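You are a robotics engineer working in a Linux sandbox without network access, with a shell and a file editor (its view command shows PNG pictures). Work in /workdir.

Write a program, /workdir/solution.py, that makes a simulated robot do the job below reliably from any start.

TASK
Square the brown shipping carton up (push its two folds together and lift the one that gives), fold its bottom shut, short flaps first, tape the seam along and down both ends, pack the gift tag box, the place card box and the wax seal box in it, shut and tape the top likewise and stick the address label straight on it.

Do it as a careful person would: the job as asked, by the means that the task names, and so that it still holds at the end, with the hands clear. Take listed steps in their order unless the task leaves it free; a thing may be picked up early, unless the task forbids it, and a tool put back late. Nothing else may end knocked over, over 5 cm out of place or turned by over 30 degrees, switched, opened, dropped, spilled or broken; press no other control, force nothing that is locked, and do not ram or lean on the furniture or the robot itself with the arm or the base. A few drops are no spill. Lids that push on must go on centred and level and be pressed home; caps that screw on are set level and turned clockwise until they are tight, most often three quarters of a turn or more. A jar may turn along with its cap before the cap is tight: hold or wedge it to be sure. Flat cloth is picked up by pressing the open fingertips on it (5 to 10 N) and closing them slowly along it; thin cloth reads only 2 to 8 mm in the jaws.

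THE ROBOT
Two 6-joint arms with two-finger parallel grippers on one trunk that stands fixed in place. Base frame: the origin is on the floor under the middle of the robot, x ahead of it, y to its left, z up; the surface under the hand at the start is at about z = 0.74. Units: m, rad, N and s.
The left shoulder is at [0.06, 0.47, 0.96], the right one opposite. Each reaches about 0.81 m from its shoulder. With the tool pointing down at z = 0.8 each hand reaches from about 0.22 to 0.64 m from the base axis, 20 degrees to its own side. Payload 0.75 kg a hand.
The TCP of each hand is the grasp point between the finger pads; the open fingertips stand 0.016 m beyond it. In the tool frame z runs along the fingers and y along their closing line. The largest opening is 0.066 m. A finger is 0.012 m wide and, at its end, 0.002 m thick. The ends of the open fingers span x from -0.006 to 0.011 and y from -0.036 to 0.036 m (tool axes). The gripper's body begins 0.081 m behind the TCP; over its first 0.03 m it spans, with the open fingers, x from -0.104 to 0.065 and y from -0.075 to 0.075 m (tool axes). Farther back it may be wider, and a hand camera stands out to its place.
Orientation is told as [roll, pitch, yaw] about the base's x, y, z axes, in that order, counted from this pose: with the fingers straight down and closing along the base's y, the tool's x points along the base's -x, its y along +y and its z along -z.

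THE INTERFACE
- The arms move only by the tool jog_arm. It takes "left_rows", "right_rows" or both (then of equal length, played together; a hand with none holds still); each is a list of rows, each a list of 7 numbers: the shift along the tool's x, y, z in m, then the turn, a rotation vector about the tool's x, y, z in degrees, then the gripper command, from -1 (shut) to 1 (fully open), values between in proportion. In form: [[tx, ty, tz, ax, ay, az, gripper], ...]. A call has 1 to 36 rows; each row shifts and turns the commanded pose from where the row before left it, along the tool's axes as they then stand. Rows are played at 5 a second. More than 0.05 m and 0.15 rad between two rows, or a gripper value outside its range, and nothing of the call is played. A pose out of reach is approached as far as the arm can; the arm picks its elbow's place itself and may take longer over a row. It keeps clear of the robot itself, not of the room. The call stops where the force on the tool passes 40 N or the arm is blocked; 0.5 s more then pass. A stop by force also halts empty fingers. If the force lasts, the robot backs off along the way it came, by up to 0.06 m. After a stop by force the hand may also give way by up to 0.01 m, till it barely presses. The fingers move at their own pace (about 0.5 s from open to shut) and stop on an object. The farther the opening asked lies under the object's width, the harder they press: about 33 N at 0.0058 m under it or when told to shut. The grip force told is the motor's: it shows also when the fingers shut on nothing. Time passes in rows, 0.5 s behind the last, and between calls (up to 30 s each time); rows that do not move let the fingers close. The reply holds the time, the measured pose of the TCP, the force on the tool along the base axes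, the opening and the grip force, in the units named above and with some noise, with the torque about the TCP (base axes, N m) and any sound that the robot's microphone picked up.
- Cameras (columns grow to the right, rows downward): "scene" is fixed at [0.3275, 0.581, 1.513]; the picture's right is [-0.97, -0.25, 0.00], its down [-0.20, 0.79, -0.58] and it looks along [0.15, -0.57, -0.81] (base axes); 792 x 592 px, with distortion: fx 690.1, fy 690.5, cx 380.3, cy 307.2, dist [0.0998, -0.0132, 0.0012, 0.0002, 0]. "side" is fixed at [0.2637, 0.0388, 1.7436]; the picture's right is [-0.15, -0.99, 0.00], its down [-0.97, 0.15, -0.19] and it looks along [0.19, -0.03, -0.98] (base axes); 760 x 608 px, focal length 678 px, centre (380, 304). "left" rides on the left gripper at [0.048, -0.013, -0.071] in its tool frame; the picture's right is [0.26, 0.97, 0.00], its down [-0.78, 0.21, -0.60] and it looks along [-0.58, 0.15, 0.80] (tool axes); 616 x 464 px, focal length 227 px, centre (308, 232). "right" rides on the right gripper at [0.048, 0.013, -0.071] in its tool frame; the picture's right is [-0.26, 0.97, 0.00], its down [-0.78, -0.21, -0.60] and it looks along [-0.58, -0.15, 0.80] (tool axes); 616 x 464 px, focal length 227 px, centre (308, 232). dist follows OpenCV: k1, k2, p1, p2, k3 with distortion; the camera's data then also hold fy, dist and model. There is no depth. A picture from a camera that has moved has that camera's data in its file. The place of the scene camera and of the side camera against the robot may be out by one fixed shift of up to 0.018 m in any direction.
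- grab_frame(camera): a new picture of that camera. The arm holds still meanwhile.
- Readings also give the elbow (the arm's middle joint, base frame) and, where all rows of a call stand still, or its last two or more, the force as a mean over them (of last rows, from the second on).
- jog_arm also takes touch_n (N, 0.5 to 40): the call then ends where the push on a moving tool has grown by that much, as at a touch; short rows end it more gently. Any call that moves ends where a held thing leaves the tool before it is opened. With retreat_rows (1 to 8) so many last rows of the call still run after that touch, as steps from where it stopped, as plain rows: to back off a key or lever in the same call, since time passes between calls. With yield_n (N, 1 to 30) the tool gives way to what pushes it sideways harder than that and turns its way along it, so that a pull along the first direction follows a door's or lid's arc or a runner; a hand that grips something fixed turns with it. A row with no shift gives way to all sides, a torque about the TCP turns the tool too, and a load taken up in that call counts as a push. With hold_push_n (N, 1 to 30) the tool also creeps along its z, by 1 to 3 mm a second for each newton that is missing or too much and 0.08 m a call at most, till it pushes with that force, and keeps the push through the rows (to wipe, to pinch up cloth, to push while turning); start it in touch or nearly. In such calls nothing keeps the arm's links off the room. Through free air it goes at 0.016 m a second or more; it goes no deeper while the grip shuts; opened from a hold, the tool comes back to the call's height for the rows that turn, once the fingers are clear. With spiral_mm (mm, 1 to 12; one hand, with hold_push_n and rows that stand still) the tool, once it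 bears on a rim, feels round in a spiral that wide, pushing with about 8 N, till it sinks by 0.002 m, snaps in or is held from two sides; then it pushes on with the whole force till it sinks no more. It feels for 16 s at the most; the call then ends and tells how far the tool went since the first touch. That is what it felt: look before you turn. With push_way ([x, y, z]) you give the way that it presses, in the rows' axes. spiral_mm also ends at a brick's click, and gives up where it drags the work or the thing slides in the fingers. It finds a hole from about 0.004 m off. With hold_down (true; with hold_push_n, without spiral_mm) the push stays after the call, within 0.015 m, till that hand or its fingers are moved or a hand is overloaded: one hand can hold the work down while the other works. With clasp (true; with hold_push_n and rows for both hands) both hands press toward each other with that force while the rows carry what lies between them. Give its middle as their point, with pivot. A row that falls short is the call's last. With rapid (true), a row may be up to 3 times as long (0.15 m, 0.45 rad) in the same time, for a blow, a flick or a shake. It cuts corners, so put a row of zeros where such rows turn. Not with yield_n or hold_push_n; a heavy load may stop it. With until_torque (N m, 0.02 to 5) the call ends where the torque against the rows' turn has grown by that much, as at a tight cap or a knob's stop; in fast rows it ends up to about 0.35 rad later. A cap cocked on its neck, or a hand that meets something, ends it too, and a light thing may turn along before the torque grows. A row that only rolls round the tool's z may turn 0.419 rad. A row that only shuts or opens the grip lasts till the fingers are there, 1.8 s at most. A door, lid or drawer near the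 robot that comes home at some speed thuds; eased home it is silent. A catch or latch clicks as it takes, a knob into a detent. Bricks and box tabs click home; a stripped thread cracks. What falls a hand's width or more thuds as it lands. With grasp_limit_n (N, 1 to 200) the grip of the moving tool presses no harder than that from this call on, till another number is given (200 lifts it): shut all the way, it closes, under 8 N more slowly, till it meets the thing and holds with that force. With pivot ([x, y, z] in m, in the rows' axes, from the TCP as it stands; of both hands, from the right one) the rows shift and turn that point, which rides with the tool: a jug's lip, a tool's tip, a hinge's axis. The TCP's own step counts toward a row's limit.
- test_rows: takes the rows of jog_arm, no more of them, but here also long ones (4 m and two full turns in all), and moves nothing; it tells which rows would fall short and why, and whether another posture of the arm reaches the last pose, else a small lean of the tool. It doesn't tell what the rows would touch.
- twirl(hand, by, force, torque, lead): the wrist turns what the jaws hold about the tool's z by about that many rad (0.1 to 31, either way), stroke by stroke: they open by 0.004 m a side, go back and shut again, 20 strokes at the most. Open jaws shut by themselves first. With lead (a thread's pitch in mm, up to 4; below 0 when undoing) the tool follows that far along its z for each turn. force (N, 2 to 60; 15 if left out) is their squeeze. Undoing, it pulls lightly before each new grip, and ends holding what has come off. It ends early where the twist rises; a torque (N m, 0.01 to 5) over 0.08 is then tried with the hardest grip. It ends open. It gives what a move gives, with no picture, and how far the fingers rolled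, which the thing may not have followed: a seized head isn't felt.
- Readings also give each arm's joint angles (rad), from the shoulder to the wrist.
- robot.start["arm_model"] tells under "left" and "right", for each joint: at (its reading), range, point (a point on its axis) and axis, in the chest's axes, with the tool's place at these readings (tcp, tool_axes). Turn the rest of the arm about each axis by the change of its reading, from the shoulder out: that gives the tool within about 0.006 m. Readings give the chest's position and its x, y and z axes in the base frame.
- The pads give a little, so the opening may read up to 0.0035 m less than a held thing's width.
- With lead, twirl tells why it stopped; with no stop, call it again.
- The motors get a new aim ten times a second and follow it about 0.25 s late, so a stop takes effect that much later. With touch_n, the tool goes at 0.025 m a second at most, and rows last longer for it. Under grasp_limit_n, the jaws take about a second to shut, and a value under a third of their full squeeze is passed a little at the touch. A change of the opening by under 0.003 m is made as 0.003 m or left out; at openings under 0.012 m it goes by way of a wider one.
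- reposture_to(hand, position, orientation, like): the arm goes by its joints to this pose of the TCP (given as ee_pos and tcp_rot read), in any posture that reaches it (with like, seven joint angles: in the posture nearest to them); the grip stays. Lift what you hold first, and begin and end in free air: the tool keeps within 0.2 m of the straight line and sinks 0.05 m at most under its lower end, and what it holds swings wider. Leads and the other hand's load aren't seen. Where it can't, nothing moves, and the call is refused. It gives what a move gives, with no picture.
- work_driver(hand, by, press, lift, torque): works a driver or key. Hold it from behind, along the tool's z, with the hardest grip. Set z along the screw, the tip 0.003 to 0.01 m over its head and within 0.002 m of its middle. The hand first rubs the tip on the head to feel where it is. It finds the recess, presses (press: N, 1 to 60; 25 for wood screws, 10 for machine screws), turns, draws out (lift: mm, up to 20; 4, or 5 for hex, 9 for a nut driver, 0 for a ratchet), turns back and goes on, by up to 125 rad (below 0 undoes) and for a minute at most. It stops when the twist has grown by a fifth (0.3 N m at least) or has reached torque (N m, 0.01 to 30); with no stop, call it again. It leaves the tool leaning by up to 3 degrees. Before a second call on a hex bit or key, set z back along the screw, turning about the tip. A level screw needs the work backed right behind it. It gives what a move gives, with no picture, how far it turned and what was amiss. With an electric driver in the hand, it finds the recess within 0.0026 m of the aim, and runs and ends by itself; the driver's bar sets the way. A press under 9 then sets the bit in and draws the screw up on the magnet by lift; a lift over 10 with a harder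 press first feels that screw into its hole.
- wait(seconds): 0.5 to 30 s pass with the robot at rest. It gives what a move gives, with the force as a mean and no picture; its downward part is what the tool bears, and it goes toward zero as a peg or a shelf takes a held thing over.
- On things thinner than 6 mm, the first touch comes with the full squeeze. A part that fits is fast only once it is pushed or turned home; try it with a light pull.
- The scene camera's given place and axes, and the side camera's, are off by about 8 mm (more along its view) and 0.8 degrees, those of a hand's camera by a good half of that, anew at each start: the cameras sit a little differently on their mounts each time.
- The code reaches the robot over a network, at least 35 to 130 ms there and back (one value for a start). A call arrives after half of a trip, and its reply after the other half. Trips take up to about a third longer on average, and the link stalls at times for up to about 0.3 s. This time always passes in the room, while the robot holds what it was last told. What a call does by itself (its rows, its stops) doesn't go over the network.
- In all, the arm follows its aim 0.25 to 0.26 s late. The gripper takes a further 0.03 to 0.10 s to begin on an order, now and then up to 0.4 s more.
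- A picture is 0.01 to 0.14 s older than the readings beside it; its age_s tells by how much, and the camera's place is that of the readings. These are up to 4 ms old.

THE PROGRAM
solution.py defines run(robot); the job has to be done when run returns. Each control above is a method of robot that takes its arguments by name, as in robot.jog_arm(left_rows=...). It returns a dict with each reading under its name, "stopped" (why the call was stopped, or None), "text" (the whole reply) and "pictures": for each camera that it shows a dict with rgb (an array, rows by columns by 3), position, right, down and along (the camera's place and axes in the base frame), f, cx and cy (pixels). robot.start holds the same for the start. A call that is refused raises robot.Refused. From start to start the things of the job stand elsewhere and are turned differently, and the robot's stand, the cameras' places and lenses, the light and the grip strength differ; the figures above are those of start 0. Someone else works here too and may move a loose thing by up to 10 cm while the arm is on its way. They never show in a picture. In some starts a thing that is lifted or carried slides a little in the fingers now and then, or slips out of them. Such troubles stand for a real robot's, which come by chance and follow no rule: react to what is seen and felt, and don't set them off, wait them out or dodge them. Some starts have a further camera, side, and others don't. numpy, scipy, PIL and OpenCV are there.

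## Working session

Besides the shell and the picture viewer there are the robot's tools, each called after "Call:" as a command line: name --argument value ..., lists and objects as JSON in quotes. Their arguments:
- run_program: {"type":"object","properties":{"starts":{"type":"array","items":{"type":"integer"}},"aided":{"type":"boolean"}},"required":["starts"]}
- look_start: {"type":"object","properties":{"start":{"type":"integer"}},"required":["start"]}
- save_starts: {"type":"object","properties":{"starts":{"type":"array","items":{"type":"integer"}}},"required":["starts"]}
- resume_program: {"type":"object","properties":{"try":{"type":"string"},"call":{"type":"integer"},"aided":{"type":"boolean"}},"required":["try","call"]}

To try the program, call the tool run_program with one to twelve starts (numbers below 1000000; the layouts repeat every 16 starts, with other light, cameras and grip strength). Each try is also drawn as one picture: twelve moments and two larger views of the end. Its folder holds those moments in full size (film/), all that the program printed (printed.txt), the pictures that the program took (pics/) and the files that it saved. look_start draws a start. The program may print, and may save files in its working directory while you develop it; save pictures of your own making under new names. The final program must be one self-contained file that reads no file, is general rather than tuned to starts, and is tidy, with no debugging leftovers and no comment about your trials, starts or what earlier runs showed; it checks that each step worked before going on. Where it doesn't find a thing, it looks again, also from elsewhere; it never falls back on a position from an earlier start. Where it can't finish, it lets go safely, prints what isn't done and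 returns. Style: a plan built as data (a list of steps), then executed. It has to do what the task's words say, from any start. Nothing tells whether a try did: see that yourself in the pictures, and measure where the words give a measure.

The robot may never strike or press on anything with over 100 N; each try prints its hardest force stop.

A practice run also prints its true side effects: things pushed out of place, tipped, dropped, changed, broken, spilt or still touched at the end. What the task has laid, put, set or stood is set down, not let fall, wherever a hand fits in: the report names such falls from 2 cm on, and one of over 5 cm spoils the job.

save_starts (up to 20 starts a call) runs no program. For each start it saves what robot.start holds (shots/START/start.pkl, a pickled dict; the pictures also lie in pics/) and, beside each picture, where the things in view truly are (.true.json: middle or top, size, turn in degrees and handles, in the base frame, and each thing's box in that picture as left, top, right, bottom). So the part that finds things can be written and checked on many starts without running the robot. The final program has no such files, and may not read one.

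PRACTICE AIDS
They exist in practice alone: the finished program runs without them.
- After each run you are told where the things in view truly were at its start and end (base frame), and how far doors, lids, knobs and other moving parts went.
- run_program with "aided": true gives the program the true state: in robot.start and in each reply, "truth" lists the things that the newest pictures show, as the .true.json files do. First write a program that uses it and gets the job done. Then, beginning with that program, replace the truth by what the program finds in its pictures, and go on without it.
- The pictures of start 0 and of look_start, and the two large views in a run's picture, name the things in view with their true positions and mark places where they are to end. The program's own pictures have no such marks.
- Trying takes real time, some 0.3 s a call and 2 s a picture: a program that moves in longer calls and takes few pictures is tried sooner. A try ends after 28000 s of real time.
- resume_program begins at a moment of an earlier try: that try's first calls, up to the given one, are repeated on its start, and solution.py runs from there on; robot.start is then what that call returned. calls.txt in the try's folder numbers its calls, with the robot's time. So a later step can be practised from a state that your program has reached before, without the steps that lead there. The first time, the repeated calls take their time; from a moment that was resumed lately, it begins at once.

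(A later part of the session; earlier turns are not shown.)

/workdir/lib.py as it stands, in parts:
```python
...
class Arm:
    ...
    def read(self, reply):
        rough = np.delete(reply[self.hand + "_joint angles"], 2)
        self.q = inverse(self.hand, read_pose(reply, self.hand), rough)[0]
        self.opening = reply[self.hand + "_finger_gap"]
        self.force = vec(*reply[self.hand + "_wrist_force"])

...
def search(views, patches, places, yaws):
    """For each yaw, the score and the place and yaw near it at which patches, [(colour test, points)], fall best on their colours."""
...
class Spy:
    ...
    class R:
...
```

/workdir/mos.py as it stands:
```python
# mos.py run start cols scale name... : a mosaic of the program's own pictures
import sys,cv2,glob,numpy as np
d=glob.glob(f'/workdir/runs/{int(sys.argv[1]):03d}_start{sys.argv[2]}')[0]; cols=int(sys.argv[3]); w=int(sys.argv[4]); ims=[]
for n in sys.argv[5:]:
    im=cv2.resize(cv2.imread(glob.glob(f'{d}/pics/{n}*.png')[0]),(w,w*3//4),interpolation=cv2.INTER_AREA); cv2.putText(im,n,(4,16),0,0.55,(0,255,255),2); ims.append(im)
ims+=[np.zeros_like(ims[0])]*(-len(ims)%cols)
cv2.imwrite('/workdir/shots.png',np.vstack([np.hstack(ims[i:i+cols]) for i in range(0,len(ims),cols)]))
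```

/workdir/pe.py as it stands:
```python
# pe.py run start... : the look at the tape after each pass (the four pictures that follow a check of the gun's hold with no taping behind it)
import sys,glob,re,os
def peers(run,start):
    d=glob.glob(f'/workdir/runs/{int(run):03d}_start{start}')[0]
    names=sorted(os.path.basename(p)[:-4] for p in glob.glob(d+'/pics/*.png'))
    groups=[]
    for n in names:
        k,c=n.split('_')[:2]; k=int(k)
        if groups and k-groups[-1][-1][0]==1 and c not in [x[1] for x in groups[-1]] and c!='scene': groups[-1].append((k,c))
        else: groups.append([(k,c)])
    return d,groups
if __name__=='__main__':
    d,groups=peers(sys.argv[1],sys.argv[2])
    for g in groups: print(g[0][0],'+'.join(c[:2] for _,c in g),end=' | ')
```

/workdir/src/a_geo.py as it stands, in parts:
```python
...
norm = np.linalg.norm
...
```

```bash
cd /workdir && cat src/d_models.py src/e_shapes.py
```

```text
# ---------------------------------------------------------------- colours

def is_card(f):
    return (f[..., 1] < -0.05) & (f[..., 1] > -0.33) & (f[..., 2] > 0.08) & (f[..., 2] - f[..., 1] > 0.2)


def is_tape(f):
    return (f[..., 2] > 0.42) & (f[..., 1] < -0.12) & (f[..., 2] > -1.25 * f[..., 1])


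def is_carton(f):
    return is_card(f) | is_tape(f)


def is_red(f):
    return (f[..., 1] < -0.33) & (f[..., 2] < -0.4 * f[..., 1]) & (f[..., 2] > -0.08)


def is_amber(f):
    return (f[..., 1] < -0.15) & (f[..., 2] > 0.28) & (f[..., 2] > -1.1 * f[..., 1])


def is_dark(f):
    return (f[..., 0] < -0.45) & (np.abs(f[..., 1]) < 0.13) & (f[..., 2] < 0.08) & (f[..., 2] > -0.3)


def is_white(f):
    return (f[..., 0] > -0.3) & (np.abs(f[..., 1]) < 0.1) & (np.abs(f[..., 2]) < 0.12)


def tint(f, hue):
    """How strongly a colour shows that hue: about 1 on it, 0 on grey and on other hues."""
    along, across = f[..., 1:] @ hue / (hue @ hue), f[..., 1:] @ (hue[::-1] * (1, -1)) / (hue @ hue)
    return np.maximum(0, along - 2 * np.maximum(0, np.abs(across) - 0.12 * along))


def red_edge(inner, outer):
    return is_red(inner) & ~is_red(outer)


def amber_edge(inner, outer):
    return is_amber(inner) & (outer[..., 2] - outer[..., 1] < 0.6 * (inner[..., 2] - inner[..., 1]))


def card_edge(inner, outer):
    return is_carton(inner) & ((outer[..., 2] - outer[..., 1] < 0.16) | ((outer[..., 1] < -0.36) & ~is_tape(outer)))


def dark_edge(inner, outer):
    return is_dark(inner) & ((outer[..., 0] - inner[..., 0] > 0.4) | (np.abs(outer[..., 1]) > 0.2))


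def white_edge(inner, outer):
    return is_white(inner) & ((inner[..., 0] - outer[..., 0] > 0.35) | (norm(outer[..., 1:] - inner[..., 1:], axis=-1) > 0.15))


# ---------------------------------------------------------------- fitting models to pictures

CORNERS = np.array([[x, y, z] for x in (-1, 1) for y in (-1, 1) for z in (-1, 1)], float)
NEAR, WIDE = (0.01, 0.005, 0.003), (0.02, 0.01, 0.005, 0.003)       # how far edges are sought, round by round


def span(x, y, z):
    """The block, a pose and half sizes, between so much and so much on each axis."""
    low, high = np.array([x, y, z], float).T
    return Pose((low + high) / 2), (high - low) / 2


def placed(pose, blocks):
    return [(pose @ p, half) for p, half in blocks]


def corners(blocks):
    return [pose(CORNERS * half) for pose, half in blocks]


def surface(blocks, step):
    """Points spread over the middle planes of flat blocks."""
    def spread(half):
        return np.linspace(-half + 0.003, half - 0.003, max(2, round(2 * half / step)))

    return np.vstack([pose(table_grid(spread(half[0]), spread(half[1]), 0).reshape(-1, 3)) for pose, half in blocks])


def drum(radius, *heights):
    """The corners of a disc or a cylinder about the z axis."""
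    return np.array([radius * heading(a) + z * EZ for z in heights for a in np.arange(0, 2 * np.pi, np.pi / 16)])


def level(x):
    """The frame on the table at x[:2], turned by x[2]."""
    return Pose(vec(x[0], x[1], TABLE), rot(x[2] * EZ))


def outline(view, solids, step):
    """Points on the outline that convex solids show together. Each lies between two of their corners, counted through
    all solids: returns these, how far between them, and the place and the outward normal in the picture."""
    mask, ends, parts, first = view.hidden.copy(), [np.zeros((0, 2), int)], [np.zeros(0)], 0
    for solid in solids:
        if view.depth(solid).min() > 0.005:
            hull = view.cover(solid, mask)
            hull = np.r_[hull, hull[0]]
            way = np.r_[0, np.cumsum(norm(np.diff(solid[hull], axis=0), axis=1))]
            edge, part = np.divmod(np.interp(np.arange(step / 2, way[-1], step), way, np.arange(len(hull))), 1)
            ends.append(first + np.column_stack([hull[edge.astype(int)], hull[edge.astype(int) + 1]]))
            parts.append(part)
        first += len(solid)
    ends, parts, points = np.vstack(ends), np.concatenate(parts)[:, None], np.vstack(solids)
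    a, b = points[ends[:, 0]], points[ends[:, 1]]
    uv = view.project(a + parts * (b - a))
    along = view.project(a + (parts + 0.01) * (b - a)) - uv
    n = along[:, ::-1] * (1, -1) / (norm(along, axis=1, keepdims=True) + 1e-12)
    free = view.inside(uv, 4) & (view.sample(uv + 2 * n, mask) + view.sample(uv + 4 * n, mask) + view.sample(uv - 3 * n, view.hidden) == 0)
    return ends[free], parts[free], uv[free], n[free]


def edge_marks(view, uv, n, reach, gate):
    """Which of these edge points are found in the picture, and where. gate(inner, outer) tells an edge by its colours."""
    d, f, seen = view.profile(uv, n, reach + 2.5, view.stack)
    seen &= view.sample(uv[:, None] + d[None, :, None] * n[:, None], view.hidden) == 0
    good = gate(f[:, :-10, :3], f[:, 10:, :3]) & seen[:, :-10] & seen[:, 10:]
    slope = norm(f[:, 6:-4, 3:] - f[:, 4:-6, 3:], axis=-1)
    off, height = peak(d[5:-5], slope * good / (1 + (d[5:-5] / (1.5 * reach)) ** 2))
    return height > 4, uv + off[:, None] * n


def fit_outline(views, model, x0, spread, reaches, step):
    """Fits model(x), a list of (gate, convex solids), to the views. Returns x and the share of its outline that was found."""
    x, spread, marks = np.array(x0, float), np.asarray(spread) + 1e-6, []

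    def misses(x):
        points = [np.vstack(solids) for _, solids in model(x)]
        return np.concatenate([((view.project(points[k][ends[:, 0]] * (1 - parts) + points[k][ends[:, 1]] * parts) - uv) * n).sum(1) / px
                               for view, k, ends, parts, uv, n, px in marks])

    for reach in reaches:
        marks, offered = [], 8
        for k, (gate, solids) in enumerate(model(x)):
            for view in views:
                ends, parts, uv, n = outline(view, solids, step)
                if len(ends):
                    px = float(np.clip(round(reach * view.f[0] / np.median(view.depth(np.vstack(solids)[ends[:, 0]]))), 2, 30))
                    found, uv = edge_marks(view, uv, n, px, gate)
                    marks.append((view, k, ends[found], parts[found], uv[found], n[found], max(0.6, px / 5)))
                    offered += len(ends)
        if sum(len(mark[2]) for mark in marks) < 8:
            return np.array(x0, float), 0.0
        x = x0 + least_squares(lambda y: np.r_[0.6 * soften(misses(x0 + y * spread)), y], (x - x0) / spread, max_nfev=15).x * spread
    return x, np.sum(np.abs(misses(x)) < 1.5) / offered


def agreement(views, test, points):
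    """For each point, the mean over the views of: 1 where its colour passes the test, 0 where it is unseen, else -0.3."""
    total = 0
    for view in views:
        if test not in view.maps:
            view.maps[test] = cv2.GaussianBlur(np.float32((1.3 * test(view.stack[..., :3]) - 0.3) * (view.hidden == 0)), (0, 0), 1.5)
        uv = view.project(points)
        total = total + view.sample(uv, view.maps[test]) * view.inside(uv) * (view.depth(points) > 0.02)
    return total / len(views)


def coverage(views, test, solids):
    """By how many square metres the colours that pass the test outweigh the others where the solids show."""
    total = 0.0
    for view in views:
        shown = view.behind(solids).hidden > view.hidden
        total += (2.0 * test(view.stack[shown][:, :3]) - 1).sum() * (view.depth(np.vstack(solids)).mean() / view.f[0]) ** 2
    return total


def search(views, patches, places, yaws):
    """For each yaw, the score and the place and yaw near it at which patches, [(colour test, points)], fall best on their colours."""
    def best(places, yaw):
        scores = np.mean([agreement(views, test, places[:, None] + points @ rot(yaw * EZ).T).mean(1) for test, points in patches], 0)
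        return scores.max(), np.r_[places[scores.argmax(), :2], yaw]

    for score, x in sorted((best(places, yaw) for yaw in yaws), key=lambda found: -found[0])[:6]:
        for size in (1, 0.5, 0.25):
            shifts = np.arange(-2, 3) * 0.008 * size
            near = table_grid(x[0] + shifts, x[1] + shifts, TABLE).reshape(-1, 3)
            score, x = max((best(near, x[2] + k * rad(6) * size) for k in (0, -1, 1)), key=lambda found: found[0])
        yield score, x


def find(views, guesses, places):
    """Looks for a thing, in any of the guessed states, at these places. Returns the best fit and its support."""
    found = [(score, guess.at(x)) for guess in guesses for score, x in search(views, guess.patches(), places, guess.yaws)]
    return max((thing.fitted(views, WIDE) for _, thing in sorted(found, key=lambda f: -f[0])[:6]), key=lambda fit: fit[1])


# ---------------------------------------------------------------- the carton

LENGTH, WIDTH, HEIGHT, CARD, FLAP = 0.21, 0.15, 0.091, 0.0035, 0.076
END, SQUARE = LENGTH / 2 + CARD, np.pi / 2


def carton_blocks(pose, shear, flaps):
    """The carton's walls and flaps. Its frame lies in the middle of the first wall's inner face: x toward the second
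    wall, y along the creases, z into the carton. shear is 90 degrees when square; flaps[end][wall] is 0 for a flap in
    line with its wall and 90 degrees for a shut one."""
    side = WIDTH * vec(np.cos(shear), 0, np.sin(shear))
    creases = [-LENGTH / 2 * EX, LENGTH / 2 * EX, LENGTH / 2 * EX + side, -LENGTH / 2 * EX + side]
    blocks = []
    for k in range(4):
        a, b = creases[k], creases[(k + 1) % 4]
        x = unit(b - a)
        z = vec(-x[2], 0, x[0])
        wall = pose @ Pose((a + b) / 2 - CARD / 2 * z, np.column_stack([x, EY, z]))
        wide, high = (LENGTH / 2, HEIGHT / 2) if k % 2 == 0 else (WIDTH / 2, HEIGHT / 2 - 0.004)
        blocks.append((wall, vec(wide, high, CARD / 2)))
        for end, sign in enumerate((-1, 1)):
            flap = wall @ Pose(sign * high * EY, rot(sign * flaps[end][k] * EX)) @ Pose(sign * FLAP / 2 * EY)
            blocks.append((flap, vec(wide - (0.002 if k % 2 == 0 else 0.005), FLAP / 2, CARD / 2)))
    return blocks


class Carton:
    """Where and how the carton is. It is "lying" on a long wall, "upturned" on its top flaps, "tipped" on a long wall
    with its bottom shut, or "upright". x holds its place, the heading of its length, its shear and the angles of the four
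    flaps that are toward the robot or up: lower or near, right, upper or far, and left."""
    name, yaws = "carton", rad(np.arange(-130, -29, 20))

    def __init__(self, stance, x):
        self.stance, self.x = stance, np.r_[x, np.zeros(8 - len(x))]
        self.shear, self.flaps = self.x[3], self.x[4:]
        self.level = level(self.x)                      # on the table, under the lower wall's or the carton's middle
        self.u, self.w = self.level.R[:, 0], self.level.R[:, 1]
        rim = HEIGHT + (FLAP if stance == "upturned" else CARD / 2)
        self.top = self.level.p + (rim + CARD / 2) * EZ
        if stance in ("lying", "tipped"):
            self.pose = self.level + CARD * EZ
        else:
            half = WIDTH / 2 * vec(np.cos(self.shear), np.sin(self.shear), 0)
            self.pose = self.level @ Pose((rim - HEIGHT / 2) * EZ - half, rot(-SQUARE * EX))

    def at(self, x):
        return Carton(self.stance, np.r_[x[:3], self.x[3:]])

    def sheared(self, degrees):
        return Carton(self.stance, np.r_[self.x[:3], rad(degrees), self.flaps])

    def folded(self, *degrees):
        return Carton(self.stance, np.r_[self.x[:4], rad(degrees)])

    def blocks(self):
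        return carton_blocks(self.pose, self.shear, [self.flaps, [SQUARE * (self.stance in ("tipped", "upright"))] * 4])

    def patches(self):
        return [(is_carton, self.level.inv()(surface(self.blocks(), 0.04)))]

    def feet(self):
        """The points on its near side that have to be over the table."""
        return self.level([(k * 0.07, {"lying": -0.125, "tipped": -0.09}.get(self.stance, -0.06), 0) for k in (-1, 1)])

    def hinge(self, k):
        """Standing: the frame in the middle of a flap's crease, with x into the carton and z up."""
        wall, half = self.blocks()[3 * k]
        return Pose(wall(-half[1] * EY), aim(EZ, wall.R[:, 2]))

    def fitted(self, views, reaches=NEAR):
        """The carton near this one whose outline fits the views best, and how much of its outline was found."""
        loose = np.where(self.flaps > rad(80), 0.01, np.where(self.flaps > rad(20), 0.2, 0.06))
        x, support = fit_outline(views, lambda x: [(card_edge, corners(Carton(self.stance, x).blocks()))], self.x,
                                 np.r_[0.01, 0.01, 0.1, 0.1 if self.shear > rad(8) else 0.02, loose], reaches, 0.008)
        return Carton(self.stance, x), support


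# ---------------------------------------------------------------- the other things

class Kind:
    """A rigid thing's parts with the gates of their edges, its patches of colour, its blocks, how high its frame lies and
    how surely so, the turns at which it is sought, its width in the fingers and its mass."""

    def __init__(self, parts=(), patches=(), blocks=(), height=0.0, loose=0.001, yaws=range(-180, 180, 20), width=0.0, mass=0.0):
        self.parts, self.patches, self.blocks, self.height, self.loose = parts, patches, list(blocks), height, loose
        self.yaws, self.width, self.mass = rad(yaws), width, mass


def box_kind(size, hue):
    def is_tinted(f):
        return tint(f, vec(*hue)) > 0.4

    def tinted_edge(inner, outer):
        return tint(inner, vec(*hue)) > 0.2 + 1.5 * tint(outer, vec(*hue))

    block = (Pose(), vec(*size) / 2)
    filling = np.vstack([surface([(Pose(z * EZ), block[1] - 0.003)], 0.012) for z in (-0.008, 0.008)])
    return Kind([(tinted_edge, corners([block]))], [(is_tinted, filling)], [block], size[2] / 2 + 0.005, 0.004,
                range(-90, 90, 30), size[0] - 0.002, 0.05)


# The gun's frame lies in the middle of its roll, with x toward its nose, y away from its roller and z up as it lies.
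ROLLER, ROLLER_RADIUS = vec(0.104, -0.06, 0), 0.0125
HANDLE = span((-0.186, -0.059), (-0.0375, -0.0178), (-0.0135, 0.0135))
HANDLE_PIECES = [(HANDLE[0] + k * HANDLE[1] * EX, HANDLE[1] / (5, 1, 1)) for k in (-0.8, -0.4, 0, 0.4, 0.8)]
GUN = Kind([(red_edge, [drum(0.038, 0.0255)]), (red_edge, corners(HANDLE_PIECES)), (amber_edge, [drum(0.0538, -0.0255, 0.0255)])],
           [(is_red, drum(0.022, 0.0255)[::4]), (is_red, surface([HANDLE], 0.016))],
           [(Pose(R=rot(rad(a) * EZ)), vec(0.05, 0.021, 0.029)) for a in range(0, 180, 45)]
           + [HANDLE, (Pose((0.025, -0.032, 0), rot(rad(-7.3) * EZ)), vec(0.08, 0.02, 0.029)), (Pose(ROLLER), vec(0.012, 0.012, 0.029))],
           0.029, width=0.021, mass=0.4)

# The feeder's frame lies on the table, with y from the label's free end toward the feeder's back.
HOUSING, SHEET = span((-0.0595, 0.0595), (-0.049, 0.058), (0, 0.074)), span((-0.025, 0.025), (-0.083, -0.007), (0.0754, 0.0756))
FEEDER = Kind([(dark_edge, corners([HOUSING])), (white_edge, corners([SHEET]))],
              [(is_dark, np.array([(x, y, 0.074) for x in (-0.042, 0, 0.042) for y in (-0.03, 0.008, 0.04) if x or y > 0])),
               (is_white, surface([span((-0.018, 0.018), (-0.046, -0.012), (0.0755, 0.0755))], 0.012))], [HOUSING, SHEET])
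NOTHING = Kind()
BOXES = ("gift tag box", "place card box", "wax seal box")
KINDS = {"tape gun": GUN, "label feeder": FEEDER, "board": Kind(blocks=[span((-0.11, 0.11), (-0.11, 0.11), (0, 0.008))]),
         "label": Kind([(white_edge, corners([(Pose(), SHEET[1])]))]),
         "gift tag box": box_kind((0.05, 0.085, 0.032), (-0.25, -0.13)), "place card box": box_kind((0.054, 0.1, 0.03), (0.35, -0.41)),
         "wax seal box": box_kind((0.045, 0.06, 0.036), (0.45, 0.5))}


class Thing:
    """A thing of a kind at a pose."""

    def __init__(self, name, pose=Pose()):
        self.name, self.pose = name, pose
        self.x = np.r_[pose.p[:2], np.arctan2(pose.R[1, 0], pose.R[0, 0])]
        self.level, self.yaws = level(self.x), self.x[2] + KINDS[name].yaws

    def at(self, x):
        return Thing(self.name, level(x) + KINDS[self.name].height * EZ)

    def blocks(self):
        return placed(self.pose, KINDS[self.name].blocks)

    def patches(self):
        return [(test, points + KINDS[self.name].height * EZ) for test, points in KINDS[self.name].patches]

    def fitted(self, views, reaches=NEAR, spread=None, pivot=np.zeros(3)):
        """The thing near this one whose outline fits the views best, and how much of its outline was found."""
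        def moved(x):
            return self.pose @ Pose(x[:3] + pivot, rot(x[3:])) @ Pose(-pivot)

        kind = KINDS[self.name]
        x, support = fit_outline(views, lambda x: [(gate, [moved(x)(solid) for solid in solids]) for gate, solids in kind.parts],
                                 np.zeros(6), (0.01, 0.01, kind.loose, 0, 0, 0.2) if spread is None else spread, reaches, 0.005)
        return Thing(self.name, moved(x)), support
# ---------------------------------------------------------------- the shapes of the arms

BODY = [span((-0.2, 0.18), (-0.6, 0.6), (0.5, 0.83))] + [span((-0.1, 0.165), (y - 0.06, y + 0.06), (0.8, 0.89)) for y in (-0.47, 0.47)]


def hand_blocks(opening):
    fingers = [span(x, sorted((k * opening / 2, k * (opening / 2 + thick))), z) for k in (-1, 1) for x, thick, z in (
        ((-0.002, 0.009), 0.003, (0.008, 0.016)), ((-0.007, 0.014), 0.009, (-0.006, 0.008)),
        ((-0.015, 0.021), 0.017, (-0.026, -0.006)), ((-0.027, 0.033), 0.028, (-0.07, -0.026)))]
    return fingers + [span((-0.03, 0.045), (-0.075, 0.075), (-0.1, -0.07)), span((0.035, 0.062), (-0.025, 0.025), (-0.09, -0.068)),
                      span((-0.105, -0.03), (-0.022, 0.022), (-0.14, -0.095)), span((-0.035, 0.035), (-0.04, 0.04), (-0.225, -0.1))]


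def hand_points():
    """Points on the outside of the hand. The fingers taper, so only the rear corners of their blocks count."""
    solids = corners(hand_blocks(0.02))
    return np.vstack([TIP] + [solid[::2] for solid in solids[:8]] + solids[8:] + [(a[::2] + a[1::2]) / 2 for a in solids[8:]])


def arm_blocks(arm, q):
    """The hand with what it holds, the forearm and the upper arm at these joint readings."""
    points, axes, tcp = chain(arm.hand, q + arm.error[:6])
    links = [(Pose((a + b) / 2, aim(b - a, axes[1])), vec(0.032, 0.03, norm(b - a) / 2)) for a, b in (points[2:4], points[1:3])]
    return placed(Pose(arm.error[6:9]), placed(tcp, hand_blocks(0.034 + 0.032 * arm.grip) + arm.held) + links)


def clearance(some, others):
    """A lower bound on the distance between two lists of blocks; below 0 where they overlap."""
    (pa, Ra, ha), (pb, Rb, hb) = ((np.array([p.p for p, _ in blocks]), np.array([p.R.T for p, _ in blocks]),
                                   np.array([half for _, half in blocks])) for blocks in (some, others))
    Ra, Rb = np.broadcast_arrays(Ra[:, None], Rb[None])
    crossed = np.cross(Ra[:, :, :, None], Rb[:, :, None]).reshape(*Ra.shape[:2], 9, 3)
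    length = norm(crossed, axis=-1, keepdims=True)
    axes = np.concatenate([Ra, Rb, np.where(length > 1e-3, crossed / (length + 1e-12), EZ)], 2)
    reach = ((np.abs(axes @ Ra.swapaxes(2, 3)) * ha[:, None, None]).sum(-1)
             + (np.abs(axes @ Rb.swapaxes(2, 3)) * hb[None, :, None]).sum(-1))
    return (np.abs((axes * (pb[None] - pa[:, None])[:, :, None]).sum(-1)) - reach).max(-1).min()
```

```bash
cd /workdir && python3 mos.py 101 204 4 440 384_right 391_right 397_right 400_right 407_right 413_right 405_side 404_scene 423_right 421_side 420_scene 433_right 2>&1 | tail -1
```

```text
(no output)
```

View /workdir/shots.png

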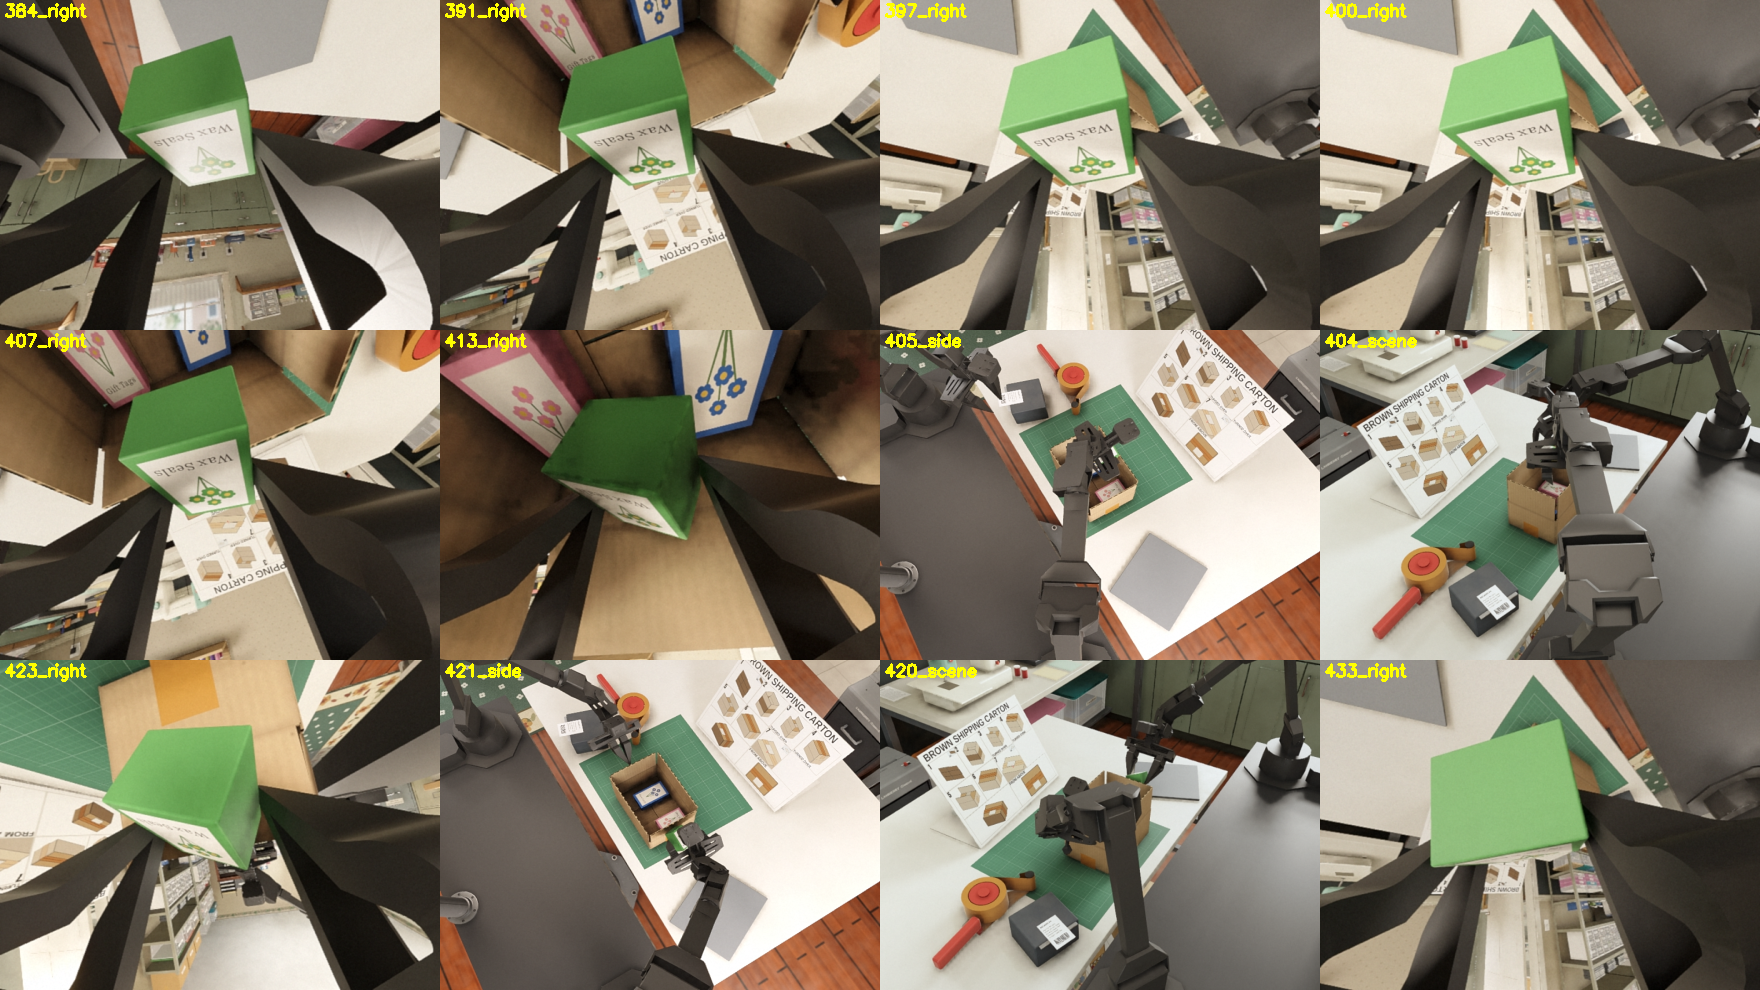

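```bash
cd /workdir && python3 pe.py 101 204 | tr '|' '\n' | awk '$1>290 && $1<440' | tr '\n' '|'; python3 - <<'EOF'
import cv2,glob,numpy as np
ims=[]
for n in '345_side 374_side 383_side 395_side 421_side 431_side'.split():
    f=glob.glob(f'runs/101_start204/pics/{n}.png')
    if not f: continue
    im=cv2.imread(f[0])[130:370,290:530]; im=cv2.resize(im,(480,480),interpolation=cv2.INTER_CUBIC); cv2.putText(im,n,(4,16),0,0.55,(0,255,255),2); ims.append(im)
ims+=[np.zeros_like(ims[0])]*(-len(ims)%3)
cv2.imwrite('shots.png',np.vstack([np.hstack(ims[i:i+3]) for i in range(0,len(ims),3)]))
EOF
```

```text
 291 sc+si+le+ri | 298 sc+si+le+ri | 308 sc+si+le+ri | 315 sc+si+le+ri | 324 sc+si+ri | 330 sc+si+le+ri | 339 ri | 344 sc+si+le+ri | 353 sc+si+ri | 359 sc+si+le+ri | 368 ri | 373 sc+si+le+ri | 382 sc+si+ri | 388 sc+si+le+ri | 394 sc+si+le+ri | 398 sc+si+ri | 404 sc+si+le+ri | 413 ri | 420 sc+si+le+ri | 430 sc+si+le+ri | 437 sc+si+le+ri |
```

View /workdir/shots.png

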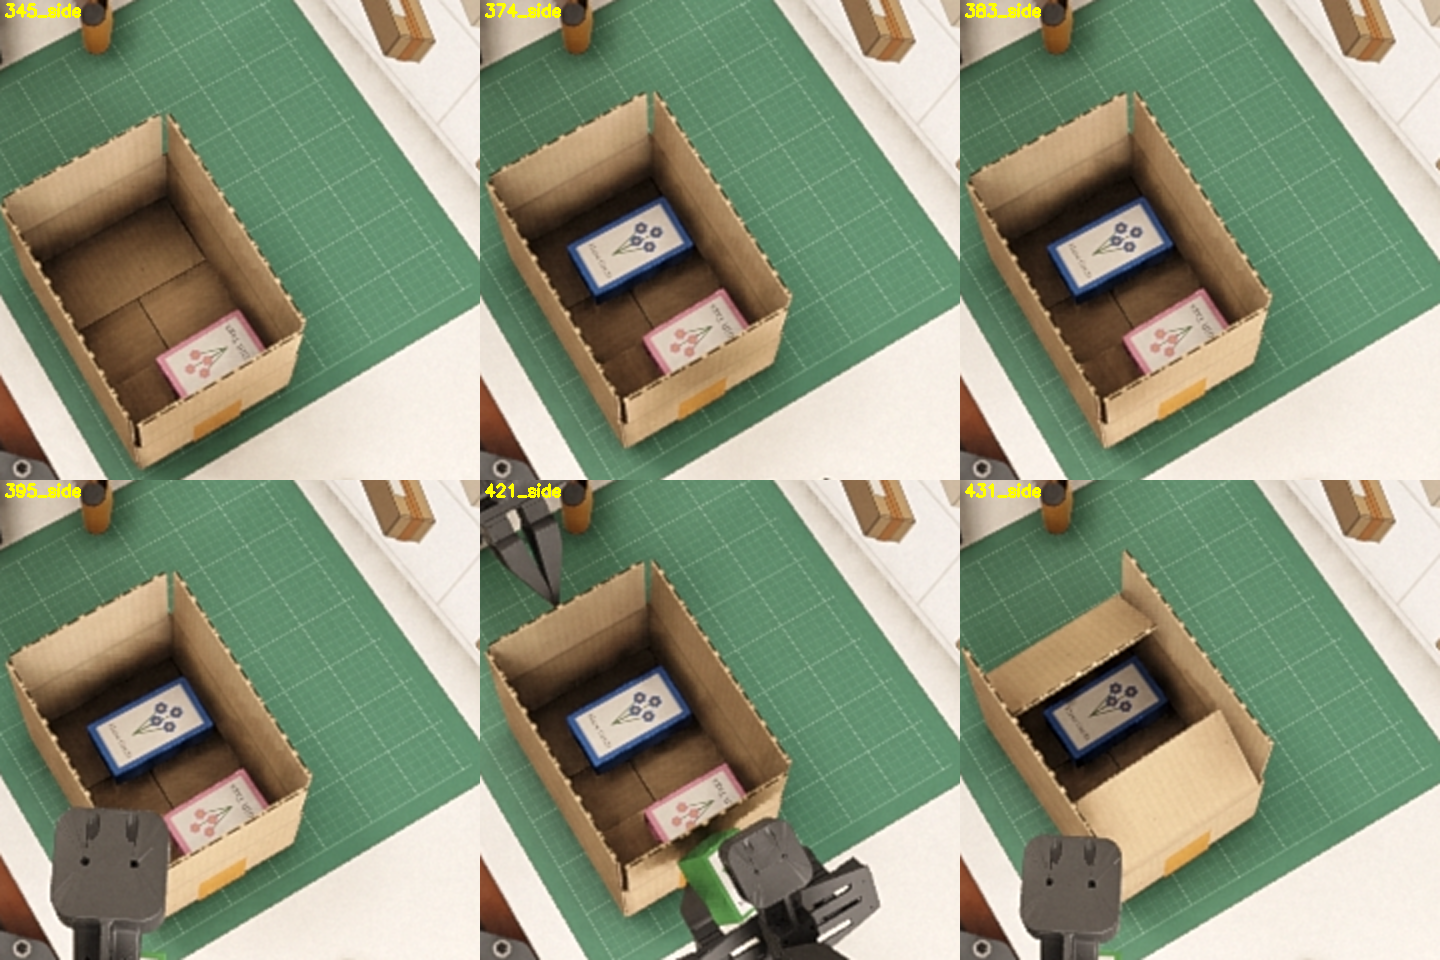

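```bash
cd /workdir && cat > pk.py <<'EOF'
# pk.py run : how the carton moves while it is packed, and where the boxes end in it
import sys,glob,pickle,re,numpy as np
for d in sorted(glob.glob(f'/workdir/runs/{int(sys.argv[1]):03d}_start*')):
    try: out=open(d+'/out.txt').read(); L=pickle.load(open(d+'/log.pkl','rb'))
    except Exception as e: continue
    marks={int(k):int(c) for k,c in re.findall(r'--- (\d+) .*\[call (\d+)',out)}
    m=re.search(r'--- end \[call (\d+)',out)
    if m and 13 not in marks: marks[13]=int(m[1])
    if 13 not in marks: continue
    seq=[]; B={}
    for e in L:
        if marks.get(10,0)<=e['n']<=marks[13]+12 and 'truth' in e['rep']:
            T={t['name']:t for t in e['rep']['truth']}
            c=[t for n,t in T.items() if n.endswith('inside')]
            if c:
                c=c[0]; p=np.array(c['top'][:2]); a=np.radians(c['yaw']); R=np.array([[np.cos(a),np.sin(a)],[-np.sin(a),np.cos(a)]])
                if not seq or np.linalg.norm(p-seq[-1][1])>0.0015: seq.append((e['n'],p,c['yaw'],R))
                for n,t in T.items():
                    if n.endswith(' box') and 'centre' in t and e['n']>marks[13]-4: B[n]=(np.round(R@(np.array(t['centre'][:2])-p)*1e3).astype(int).tolist(),round(t['centre'][2]-0.74,3),round((t['yaw']-c['yaw']+90)%180-90))
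    print(d.split('/')[-1],[marks.get(k) for k in (10,11,12,13)],[(b[0],np.round(a[3]@(b[1]-a[1])*1e3).astype(int).tolist(),round(b[2]-a[2])) for a,b in zip(seq,seq[1:])])
    print('     ',{k[:4]:v for k,v in sorted(B.items())})
EOF
python3 pk.py 97; python3 pk.py 96 2>&1 | head -30; cat src/k_fold.py src/g_site.py
```

```text
097_start100 [286, 315, 344, 373] [(383, [-2, 1], 1), (385, [0, -2], -1)]
      {'gift': ([59, 24], 0.023, 1), 'plac': ([-68, 22], 0.022, 0), 'wax ': ([-3, 35], 0.022, 0)}
097_start103 [237, 263, 289, 315] [(326, [-1, -3], -1)]
      {'gift': ([59, 26], 0.023, -2), 'plac': ([-64, 22], 0.022, 1), 'wax ': ([-3, 36], 0.022, 1)}
097_start104 [244, 270, 296, 322] [(331, [1, 2], 1)]
      {'gift': ([65, 27], 0.023, -5), 'plac': ([-66, 15], 0.022, 0), 'wax ': ([0, 44], 0.021, -1)}
097_start106 [273, 302, 331, 360] [(357, [-4, 1], 0)]
      {'gift': ([64, 27], 0.023, -1), 'plac': ([-54, 23], 0.022, 1), 'wax ': ([4, 36], 0.022, 0)}
097_start110 [250, 276, 302, 328] [(325, [-2, 1], 0), (339, [0, -2], 0)]
      {'gift': ([62, 27], 0.023, -1), 'plac': ([-62, 26], 0.022, 0), 'wax ': ([0, 38], 0.022, -1)}
097_start114 [258, 284, 310, 336] [(343, [2, 0], 0), (345, [0, -2], 0)]
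      {'gift': ([61, 27], 0.023, -3), 'plac': ([-63, 18], 0.022, 5), 'wax ': ([1, 37], 0.022, 0)}
097_start120 [257, 286, 315, 344] []
      {}
097_start127 [282, 311, 364, 398] [(410, [0, -4], -1)]
      {'gift': ([61, 27], 0.023, 1), 'plac': ([-65, 21], 0.022, 5), 'wax ': ([-2, 36], 0.022, 0)}
097_start140 [263, 292, 321, 350] [(297, [3, 0], 0), (360, [2, 0], 1), (362, [0, -3], 0)]
      {'gift': ([64, 28], 0.023, -3), 'plac': ([-61, 16], 0.022, 2), 'wax ': ([3, 34], 0.022, -1)}
097_start96 [282, 311, 340, 369] [(381, [1, -3], 0)]
      {'gift': ([59, 24], 0.023, -2), 'plac': ([-62, 12], 0.022, 2), 'wax ': ([-2, 37], 0.022, 0)}
097_start97 [326, 360, 395, 430] [(440, [-91, 36], -35)]
      {'gift': ([63, 23], 0.023, -2), 'plac': ([-62, 22], 0.022, 3), 'wax ': ([2, 38], 0.022, -2)}
097_start99 [274, 303, 332, 361] [(366, [-7, 1], 1), (371, [0, -3], 0)]
      {'gift': ([61, 23], 0.023, 2), 'plac': ([-59, 22], 0.022, -5), 'wax ': ([1, 37], 0.022, -1)}
# ---------------------------------------------------------------- folding an end shut

def on_flap(carton, k, angle, radius, shift, R, force=0.0, off=0.0, finger=0.0):
    """The pose that pushes on a standing carton's flap, folded so far, at that distance from its crease."""
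    hinge, t = carton.hinge(k), rad(angle)
    normal = hinge.R @ vec(-np.cos(t), 0, np.sin(t))
    point = hinge(radius * vec(np.sin(t), 0, np.cos(t))) + (CARD / 2 + off) * normal + shift
    return pressing(point, normal, R, finger).pushing(-force * normal)


def flap_path(carton, k, last, radius, shift, axes, force, finger=0.0):
    """From clear above a flap onto it, and round with it to the last angle; axes(angle) gives the hand's axes."""
    first = min(deg(carton.flaps[k]), last - 20)

    def at(angle, force=0.0, off=0.0):
        return on_flap(carton, k, angle, radius, shift, axes(angle), force, off, finger)

    angles = np.linspace(first, last, int((last - first) / 12) + 2)
    return [at(first, off=0.03) + 0.04 * EZ, at(first, off=0.018)] + [at(a, force * min(1, (a - first) / 45)) for a in angles]


def short_path(carton, arm, last, across):
    inward = arm.side * carton.u
    return flap_path(carton, 2 + arm.side, last, 0.05, across * carton.w, lambda a: aim(slant(inward, 50 - a / 8), -inward), 5)


def holding_path(carton, arm):
    """One open finger presses the short flap on its side down; then the hand rights itself, a finger on each flap."""
    inward, k, where = arm.side * carton.u, 2 + arm.side, 0.046 * carton.w

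    def axes(lean):
        return aim(rot(rad(10) * carton.u) @ slant(inward, lean), -carton.w)

    finger = -0.0345 * np.sign(axes(0)[:, 1] @ inward)
    path = flap_path(carton, k, 97, 0.0725, where, lambda a: axes(28), 3.5, finger)
    path += [on_flap(carton, k, 97, 0.0725, where, axes(lean), force, 0, finger) for lean, force in ((17, 3.5), (6, 7))]
    return path + [path[-1] + 0.015 * EZ, path[-1] + (0.1 * EZ - 0.04 * outward(arm, carton.top))]


def long_flap_hold(carton, arm, k, angle, lean=65, roll=-1):
    """The pose that pinches a long flap, folded so far, by its end on the hand's side."""
    inward, flap = arm.side * carton.u, carton.hinge(k) @ Pose(R=rot(rad(angle) * EY))
    z = inward * np.sin(rad(lean)) - flap.R[:, 2] * np.cos(rad(lean))
    return tips_at(flap(0.048 * EZ) - 0.08 * inward, aim(z, roll * flap.R[:, 2]))


def pinching_way(cell, arm, k):
    """The fingers take a long flap by its end, turn it about its crease and let it come back half way."""
    carton, paths, arm.grip = cell.carton, [], grip_for(0.03)
    angles = np.linspace(min(deg(carton.flaps[k]), 50), 78, 9)
    for how in product((65, 75, 85), (-1, 1)):
        start, *poses = (long_flap_hold(carton, arm, k, angle, *how) for angle in (*angles, 68, 58, 48))
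        pushing = [pose.pushing(-(3 + angle / 25) * EZ) for pose, angle in zip(poses, angles[1:])]
        paths.append([backed(start, 0.045) + 0.03 * EZ, backed(start, 0.045), start] + pushing + poses[-3:])
    return Way(arm, paths, cell.obstacles("carton"))


def folding_costs(cell, carton, sites, holder, helper):
    """The costs of shutting an end with one hand as the holder of the short flaps."""
    hands = [(holder, pose) for pose in holding_path(carton, holder)[-3:-1]]
    hands += [(arm, pose) for arm in (holder, helper) for pose in short_path(carton, arm, 100, 0)[1::5]]
    hands += [(arm, long_flap_hold(carton, arm, k, angle)) for arm, k in ((helper, 0), (holder, 2)) for angle in (0, 78)]
    return site_costs(cell, carton, sites, hands)


def closing_costs(cell, carton, sites):
    return np.minimum(folding_costs(cell, carton, sites, cell.left, cell.right), folding_costs(cell, carton, sites, cell.right, cell.left))


def fold_states(carton):
    return [carton.folded(*angles) for angles in ((0, 57, 0, 57), (42, 88, 42, 88), (42, 88, 0, 88), (0, 0, 0, 0))]


def fold_short_flaps(cell):
    """Both hands fold the short flaps in together. They spring back half way."""
    carton = cell.known("carton", *fold_states(cell.carton))
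    if carton.flaps[1::2].min() > rad(40):
        return
    carton = bring(cell, closing_costs, taping_costs)
    cell.left.grip = cell.right.grip = -1.0
    ways = [Way(arm, [short_path(carton, arm, 100, 0)]) for arm in (cell.left, cell.right)]
    cell.approach("carton", *ways)
    cell.move({way.arm: way.path[2:] for way in ways}, 0.1)
    cell.call("wait", seconds=3)
    cell.move({way.arm: eased(way.path[:-4:-1]) + [way.path[-3] + (0.06 * EZ - 0.02 * way.arm.side * carton.u)] for way in ways}, 0.12)
    cell.things["carton"] = cell.carton.folded(0, 57, 0, 57)
    if cell.locate(*fold_states(cell.carton)[::3]).flaps[1::2].min() < rad(40):
        raise Trouble("the short flaps have not stayed folded")


def hold_short_flaps(cell, holder, helper):
    """Both hands press the short flaps down, and the holder takes both over. Returns the path by which it is to leave."""
    carton, holder.grip, helper.grip = cell.carton, 1.0, -1.0
    hold, press = Way(holder, [holding_path(carton, holder)]), Way(helper, [short_path(carton, helper, 93, -0.02)])
    cell.approach("carton", hold, press)
    cell.move({holder: hold.path[2:-4], helper: press.path[2:]}, 0.08)
    cell.move({holder: hold.path[-4:-2]}, 0.05)
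    cell.move({helper: [helper.goal + 0.01 * EZ, helper.goal + (0.07 * EZ - 0.06 * helper.side * carton.u)]}, 0.1)
    return hold.path[-2:]


def turn_long_flap(cell, way, last):
    cell.move({way.arm: way.path[2]}, 0.08)
    cell.pinch(way.arm)
    cell.move({way.arm: way.path[3:last]}, 0.1)


def fold_long_flaps(cell):
    """One hand holds the short flaps down while the other folds the near long flap over them; then it folds the far flap.
    With both flaps in their fingers, the hands slide the carton to a better site for taping if there is need."""
    carton, arms = cell.known("carton", *fold_states(cell.carton)), (cell.left, cell.right)
    holder, helper = min(arms, arms[::-1], key=lambda pair: folding_costs(cell, carton, carton.x[None, :3], *pair)[0])
    if carton.flaps[1::2].min() < rad(80) or carton.flaps[0] < rad(25):
        leaving = hold_short_flaps(cell, holder, helper)
        near = pinching_way(cell, helper, 0)
        cell.begin(near)
        turn_long_flap(cell, near, -3)
        cell.move({holder: leaving}, 0.1)
    else:
        near = pinching_way(cell, helper, 0)
        cell.approach("carton", near)
        turn_long_flap(cell, near, -3)
    cell.things["carton"] = cell.carton.folded(78, 88, deg(cell.carton.flaps[2]), 88)
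    far = pinching_way(cell, holder, 2)
    cell.begin(far)
    turn_long_flap(cell, far, 5)
    cell.move({helper: near.path[-3:], holder: far.path[5:-3]}, 0.1)
    cell.call("wait", seconds=6)
    cell.move({holder: far.path[-3:]}, 0.1)
    carton = cell.things["carton"] = cell.carton.folded(42, 88, 42, 88)
    site, gain = best_site(cell, carton, [taping_costs, holding(*((arm, arm.goal) for arm in arms))])
    if gain > 0.6:
        slide(cell, arms, carton, site, 2)
    cell.release(arms, 0.02)
    cell.move({arm: backed(arm.goal, 0.05) for arm in arms}, 0.1)
    flaps = cell.locate(cell.carton, *fold_states(cell.carton)[::2]).flaps
    if flaps[::2].min() < rad(25) or flaps[1::2].min() < rad(78):
        raise Trouble("the long flaps have not stayed over the short ones")


# ---------------------------------------------------------------- where the carton should be

REACH = 0.585                                           # how far from the shoulder a wrist works well
DETOUR = 1.2                                            # what it costs to have the carton moved once more
FIELD_CORNER, FIELD_STEP = vec(0.1, -0.6, TABLE), 0.004


def lack(margin, wanted):
    """A cost that is 0 while a margin is as wide as wanted, and 1 when it is used up."""
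    return np.maximum(0, 1 - margin / wanted) ** 2


def room_field(cell):
    """On a grid over the table: how far it is to the nearest thing other than the carton."""
    x, y, z = (low + np.arange(0, size, FIELD_STEP) for low, size in zip(FIELD_CORNER, (0.7, 1.2, 0.12)))
    field = np.inf
    for pose, half in cell.obstacles("carton"):
        beside = (np.abs((table_grid(x, y, TABLE) - pose.p) @ pose.R) - half)[..., :2].max(-1)
        field = np.minimum(field, np.maximum(beside[..., None], z - pose.p[2] - half[2]))
    return field


def site_costs(cell, carton, sites, hands=(), blocks=()):
    """How badly each site (x, y, yaw) suits some work, which is told for the carton where it is: the carton has to be on
    the table, the hands ([(arm, pose)]) at ease, and all of them and the further blocks clear of the other things."""
    turns = Rotation.from_euler("z", sites[:, 2:] - carton.x[2]).as_matrix()

    def moved(points, which=slice(None)):
        return (np.reshape(points, (-1, 3)) - carton.x[:3] * (1, 1, 0)) @ turns[which].swapaxes(1, 2) + sites[which, None] * (1, 1, 0)

    cost = lack(moved(carton.feet())[..., 0].min(1) - cell.edge, 0.015)
    for arm in {arm for arm, _ in hands}:
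        poses = [pose for other, pose in hands if other is arm]
        places, axes = moved([pose.p for pose in poses]) - arm.error[6:9], turns[:, None] @ [pose.R for pose in poses]
        cost += lack(REACH - norm(places - HAND * axes[..., 2] - shoulder(arm.hand), axis=-1).max(1), 0.02)
        cost += lack(arm.ease(solutions(arm.hand, places, axes) - arm.error[:6]).max(0).min(1) - 0.1, 0.12)
    blocks = [*carton.blocks(), *blocks]
    points = np.vstack([surface(blocks, 0.02), *corners(blocks), *(pose(hand_points()) for _, pose in hands)])
    points, room, field = points[points[:, 2] < TABLE + 0.11], np.full(len(sites), -0.03), room_field(cell)
    for some in np.array_split(np.flatnonzero(cost < cost.min() + 5), 20):
        room[some] = map_coordinates(field, (moved(points, some) - FIELD_CORNER).T / FIELD_STEP, order=0, mode="nearest").min(0)
    return cost + lack(room, 0.02) + 2 * lack(room, 0.007)


def best_site(cell, carton, needs, wishes=()):
    """The carton at the best site, and how much better that is than where it is. The needs, and the wishes of later
    work, are functions that give the costs of sites."""
    axes = np.arange(cell.edge + 0.04, 0.6, 0.014), np.arange(-0.2, 0.26, 0.014), rad(np.arange(-105, -54, 5))
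    sites = np.vstack([np.stack(np.meshgrid(*axes), -1).reshape(-1, 3), carton.x[:3]])
    costs = 2 * norm(sites[:, :2] - carton.x[:2], axis=1) + 0.5 * np.abs(wrap(sites[:, 2] - carton.x[2]))
    costs += sum(need(cell, carton, sites) for need in needs) + sum(np.minimum(DETOUR, wish(cell, carton, sites)) for wish in wishes)
    return carton.at(sites[costs.argmin()]), costs[-1] - costs.min()


def holding(*hands):
    """The need to keep these holds ((arm, pose)) on the carton."""
    return lambda cell, carton, sites: site_costs(cell, carton, sites, hands)


def slide(cell, arms, carton, site, lead=0.0, speed=0.05):
    """The hands, as they hold the carton, take it over the table to a site."""
    distance, turn = carton.level.gap(site.level)
    steps = np.linspace(0, 1, int(max(distance / 0.02, turn / 0.1)) + 2)[1:]
    paths = {arm: [carton.level.toward(site.level, t) @ carton.level.inv() @ arm.goal for t in steps] for arm in arms}
    cell.move({arm: [pose.pushing(arm.push + lead * unit(path[-1].p - arm.goal.p)) for pose in path] for arm, path in paths.items()}, speed)
    cell.things["carton"] = site


def flap_holds(cell, carton):
    """For each hand that is to slide the open carton, the poses in which it may pinch a short flap by its free edge."""
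    if carton.stance == "lying":
        up = carton.level.R @ vec(np.cos(carton.shear), 0, np.sin(carton.shear))
        point = carton.pose((-LENGTH / 2 - 0.001, 0.026 - HEIGHT / 2 - FLAP, 0.001)) + 0.105 * up
        return {cell.right: [tips_at(point, aim(carton.w * np.cos(rad(lean)) - up * np.sin(rad(lean)), roll * up))
                             for lean in (48, 38, 56) for roll in (-1, 1)]}
    flaps = {arm: carton.hinge(2 + arm.side) @ Pose(R=rot(carton.flaps[2 + arm.side] * EY)) for arm in (cell.left, cell.right)}
    return {arm: [tips_at(flap((FLAP - 0.022) * EZ), aim(carton.w * np.sin(rad(lean)) - flap.R[:, 2] * np.cos(rad(lean)), roll * carton.w))
                  for lean, roll in ((20, -1), (20, 1), (32, -1), (5, -1), (-12, -1))] for arm, flap in flaps.items()}


def bring(cell, need, *wishes):
    """If the open carton is badly placed for some work, takes it by its short flaps and slides it to a better site."""
    carton = cell.carton
    if need(cell, carton, carton.x[None, :3])[0] < 0.6 * DETOUR:
        return carton
    holds = flap_holds(cell, carton)
    site, gain = best_site(cell, carton, [need, holding(*((arm, poses[0]) for arm, poses in holds.items()))], wishes)
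    if gain < 0.6 * DETOUR:
        return carton
    ways, shift, arms = [], site.level @ carton.level.inv(), list(holds)
    for arm, poses in holds.items():
        arm.grip = grip_for(0.03)
        paths = [[backed(hold, 0.06) + 0.04 * EZ, backed(hold, 0.06), hold, shift @ hold, backed(shift @ hold, 0.05)] for hold in poses]
        ways.append(Way(arm, paths, cell.obstacles("carton") + cell.table))
    cell.approach("carton", *ways)
    cell.move({way.arm: way.path[2] for way in ways}, 0.06)
    cell.pinch(*arms)
    slide(cell, arms, cell.carton, site, 1.5)
    cell.move({arm: eased([arm.goal]) for arm in arms})
    cell.release(arms, 0.025)
    cell.move({arm: backed(arm.goal, 0.06) for arm in arms}, 0.1)
    return cell.locate(cell.carton)
```

```bash
cd /workdir && python3 mos.py 101 204 4 440 330_scene 331_side 333_right 339_right 359_scene 360_side 362_right 368_right 355_right 344_scene 373_scene 388_scene 2>&1 | tail -1
```

```text
(no output)
```

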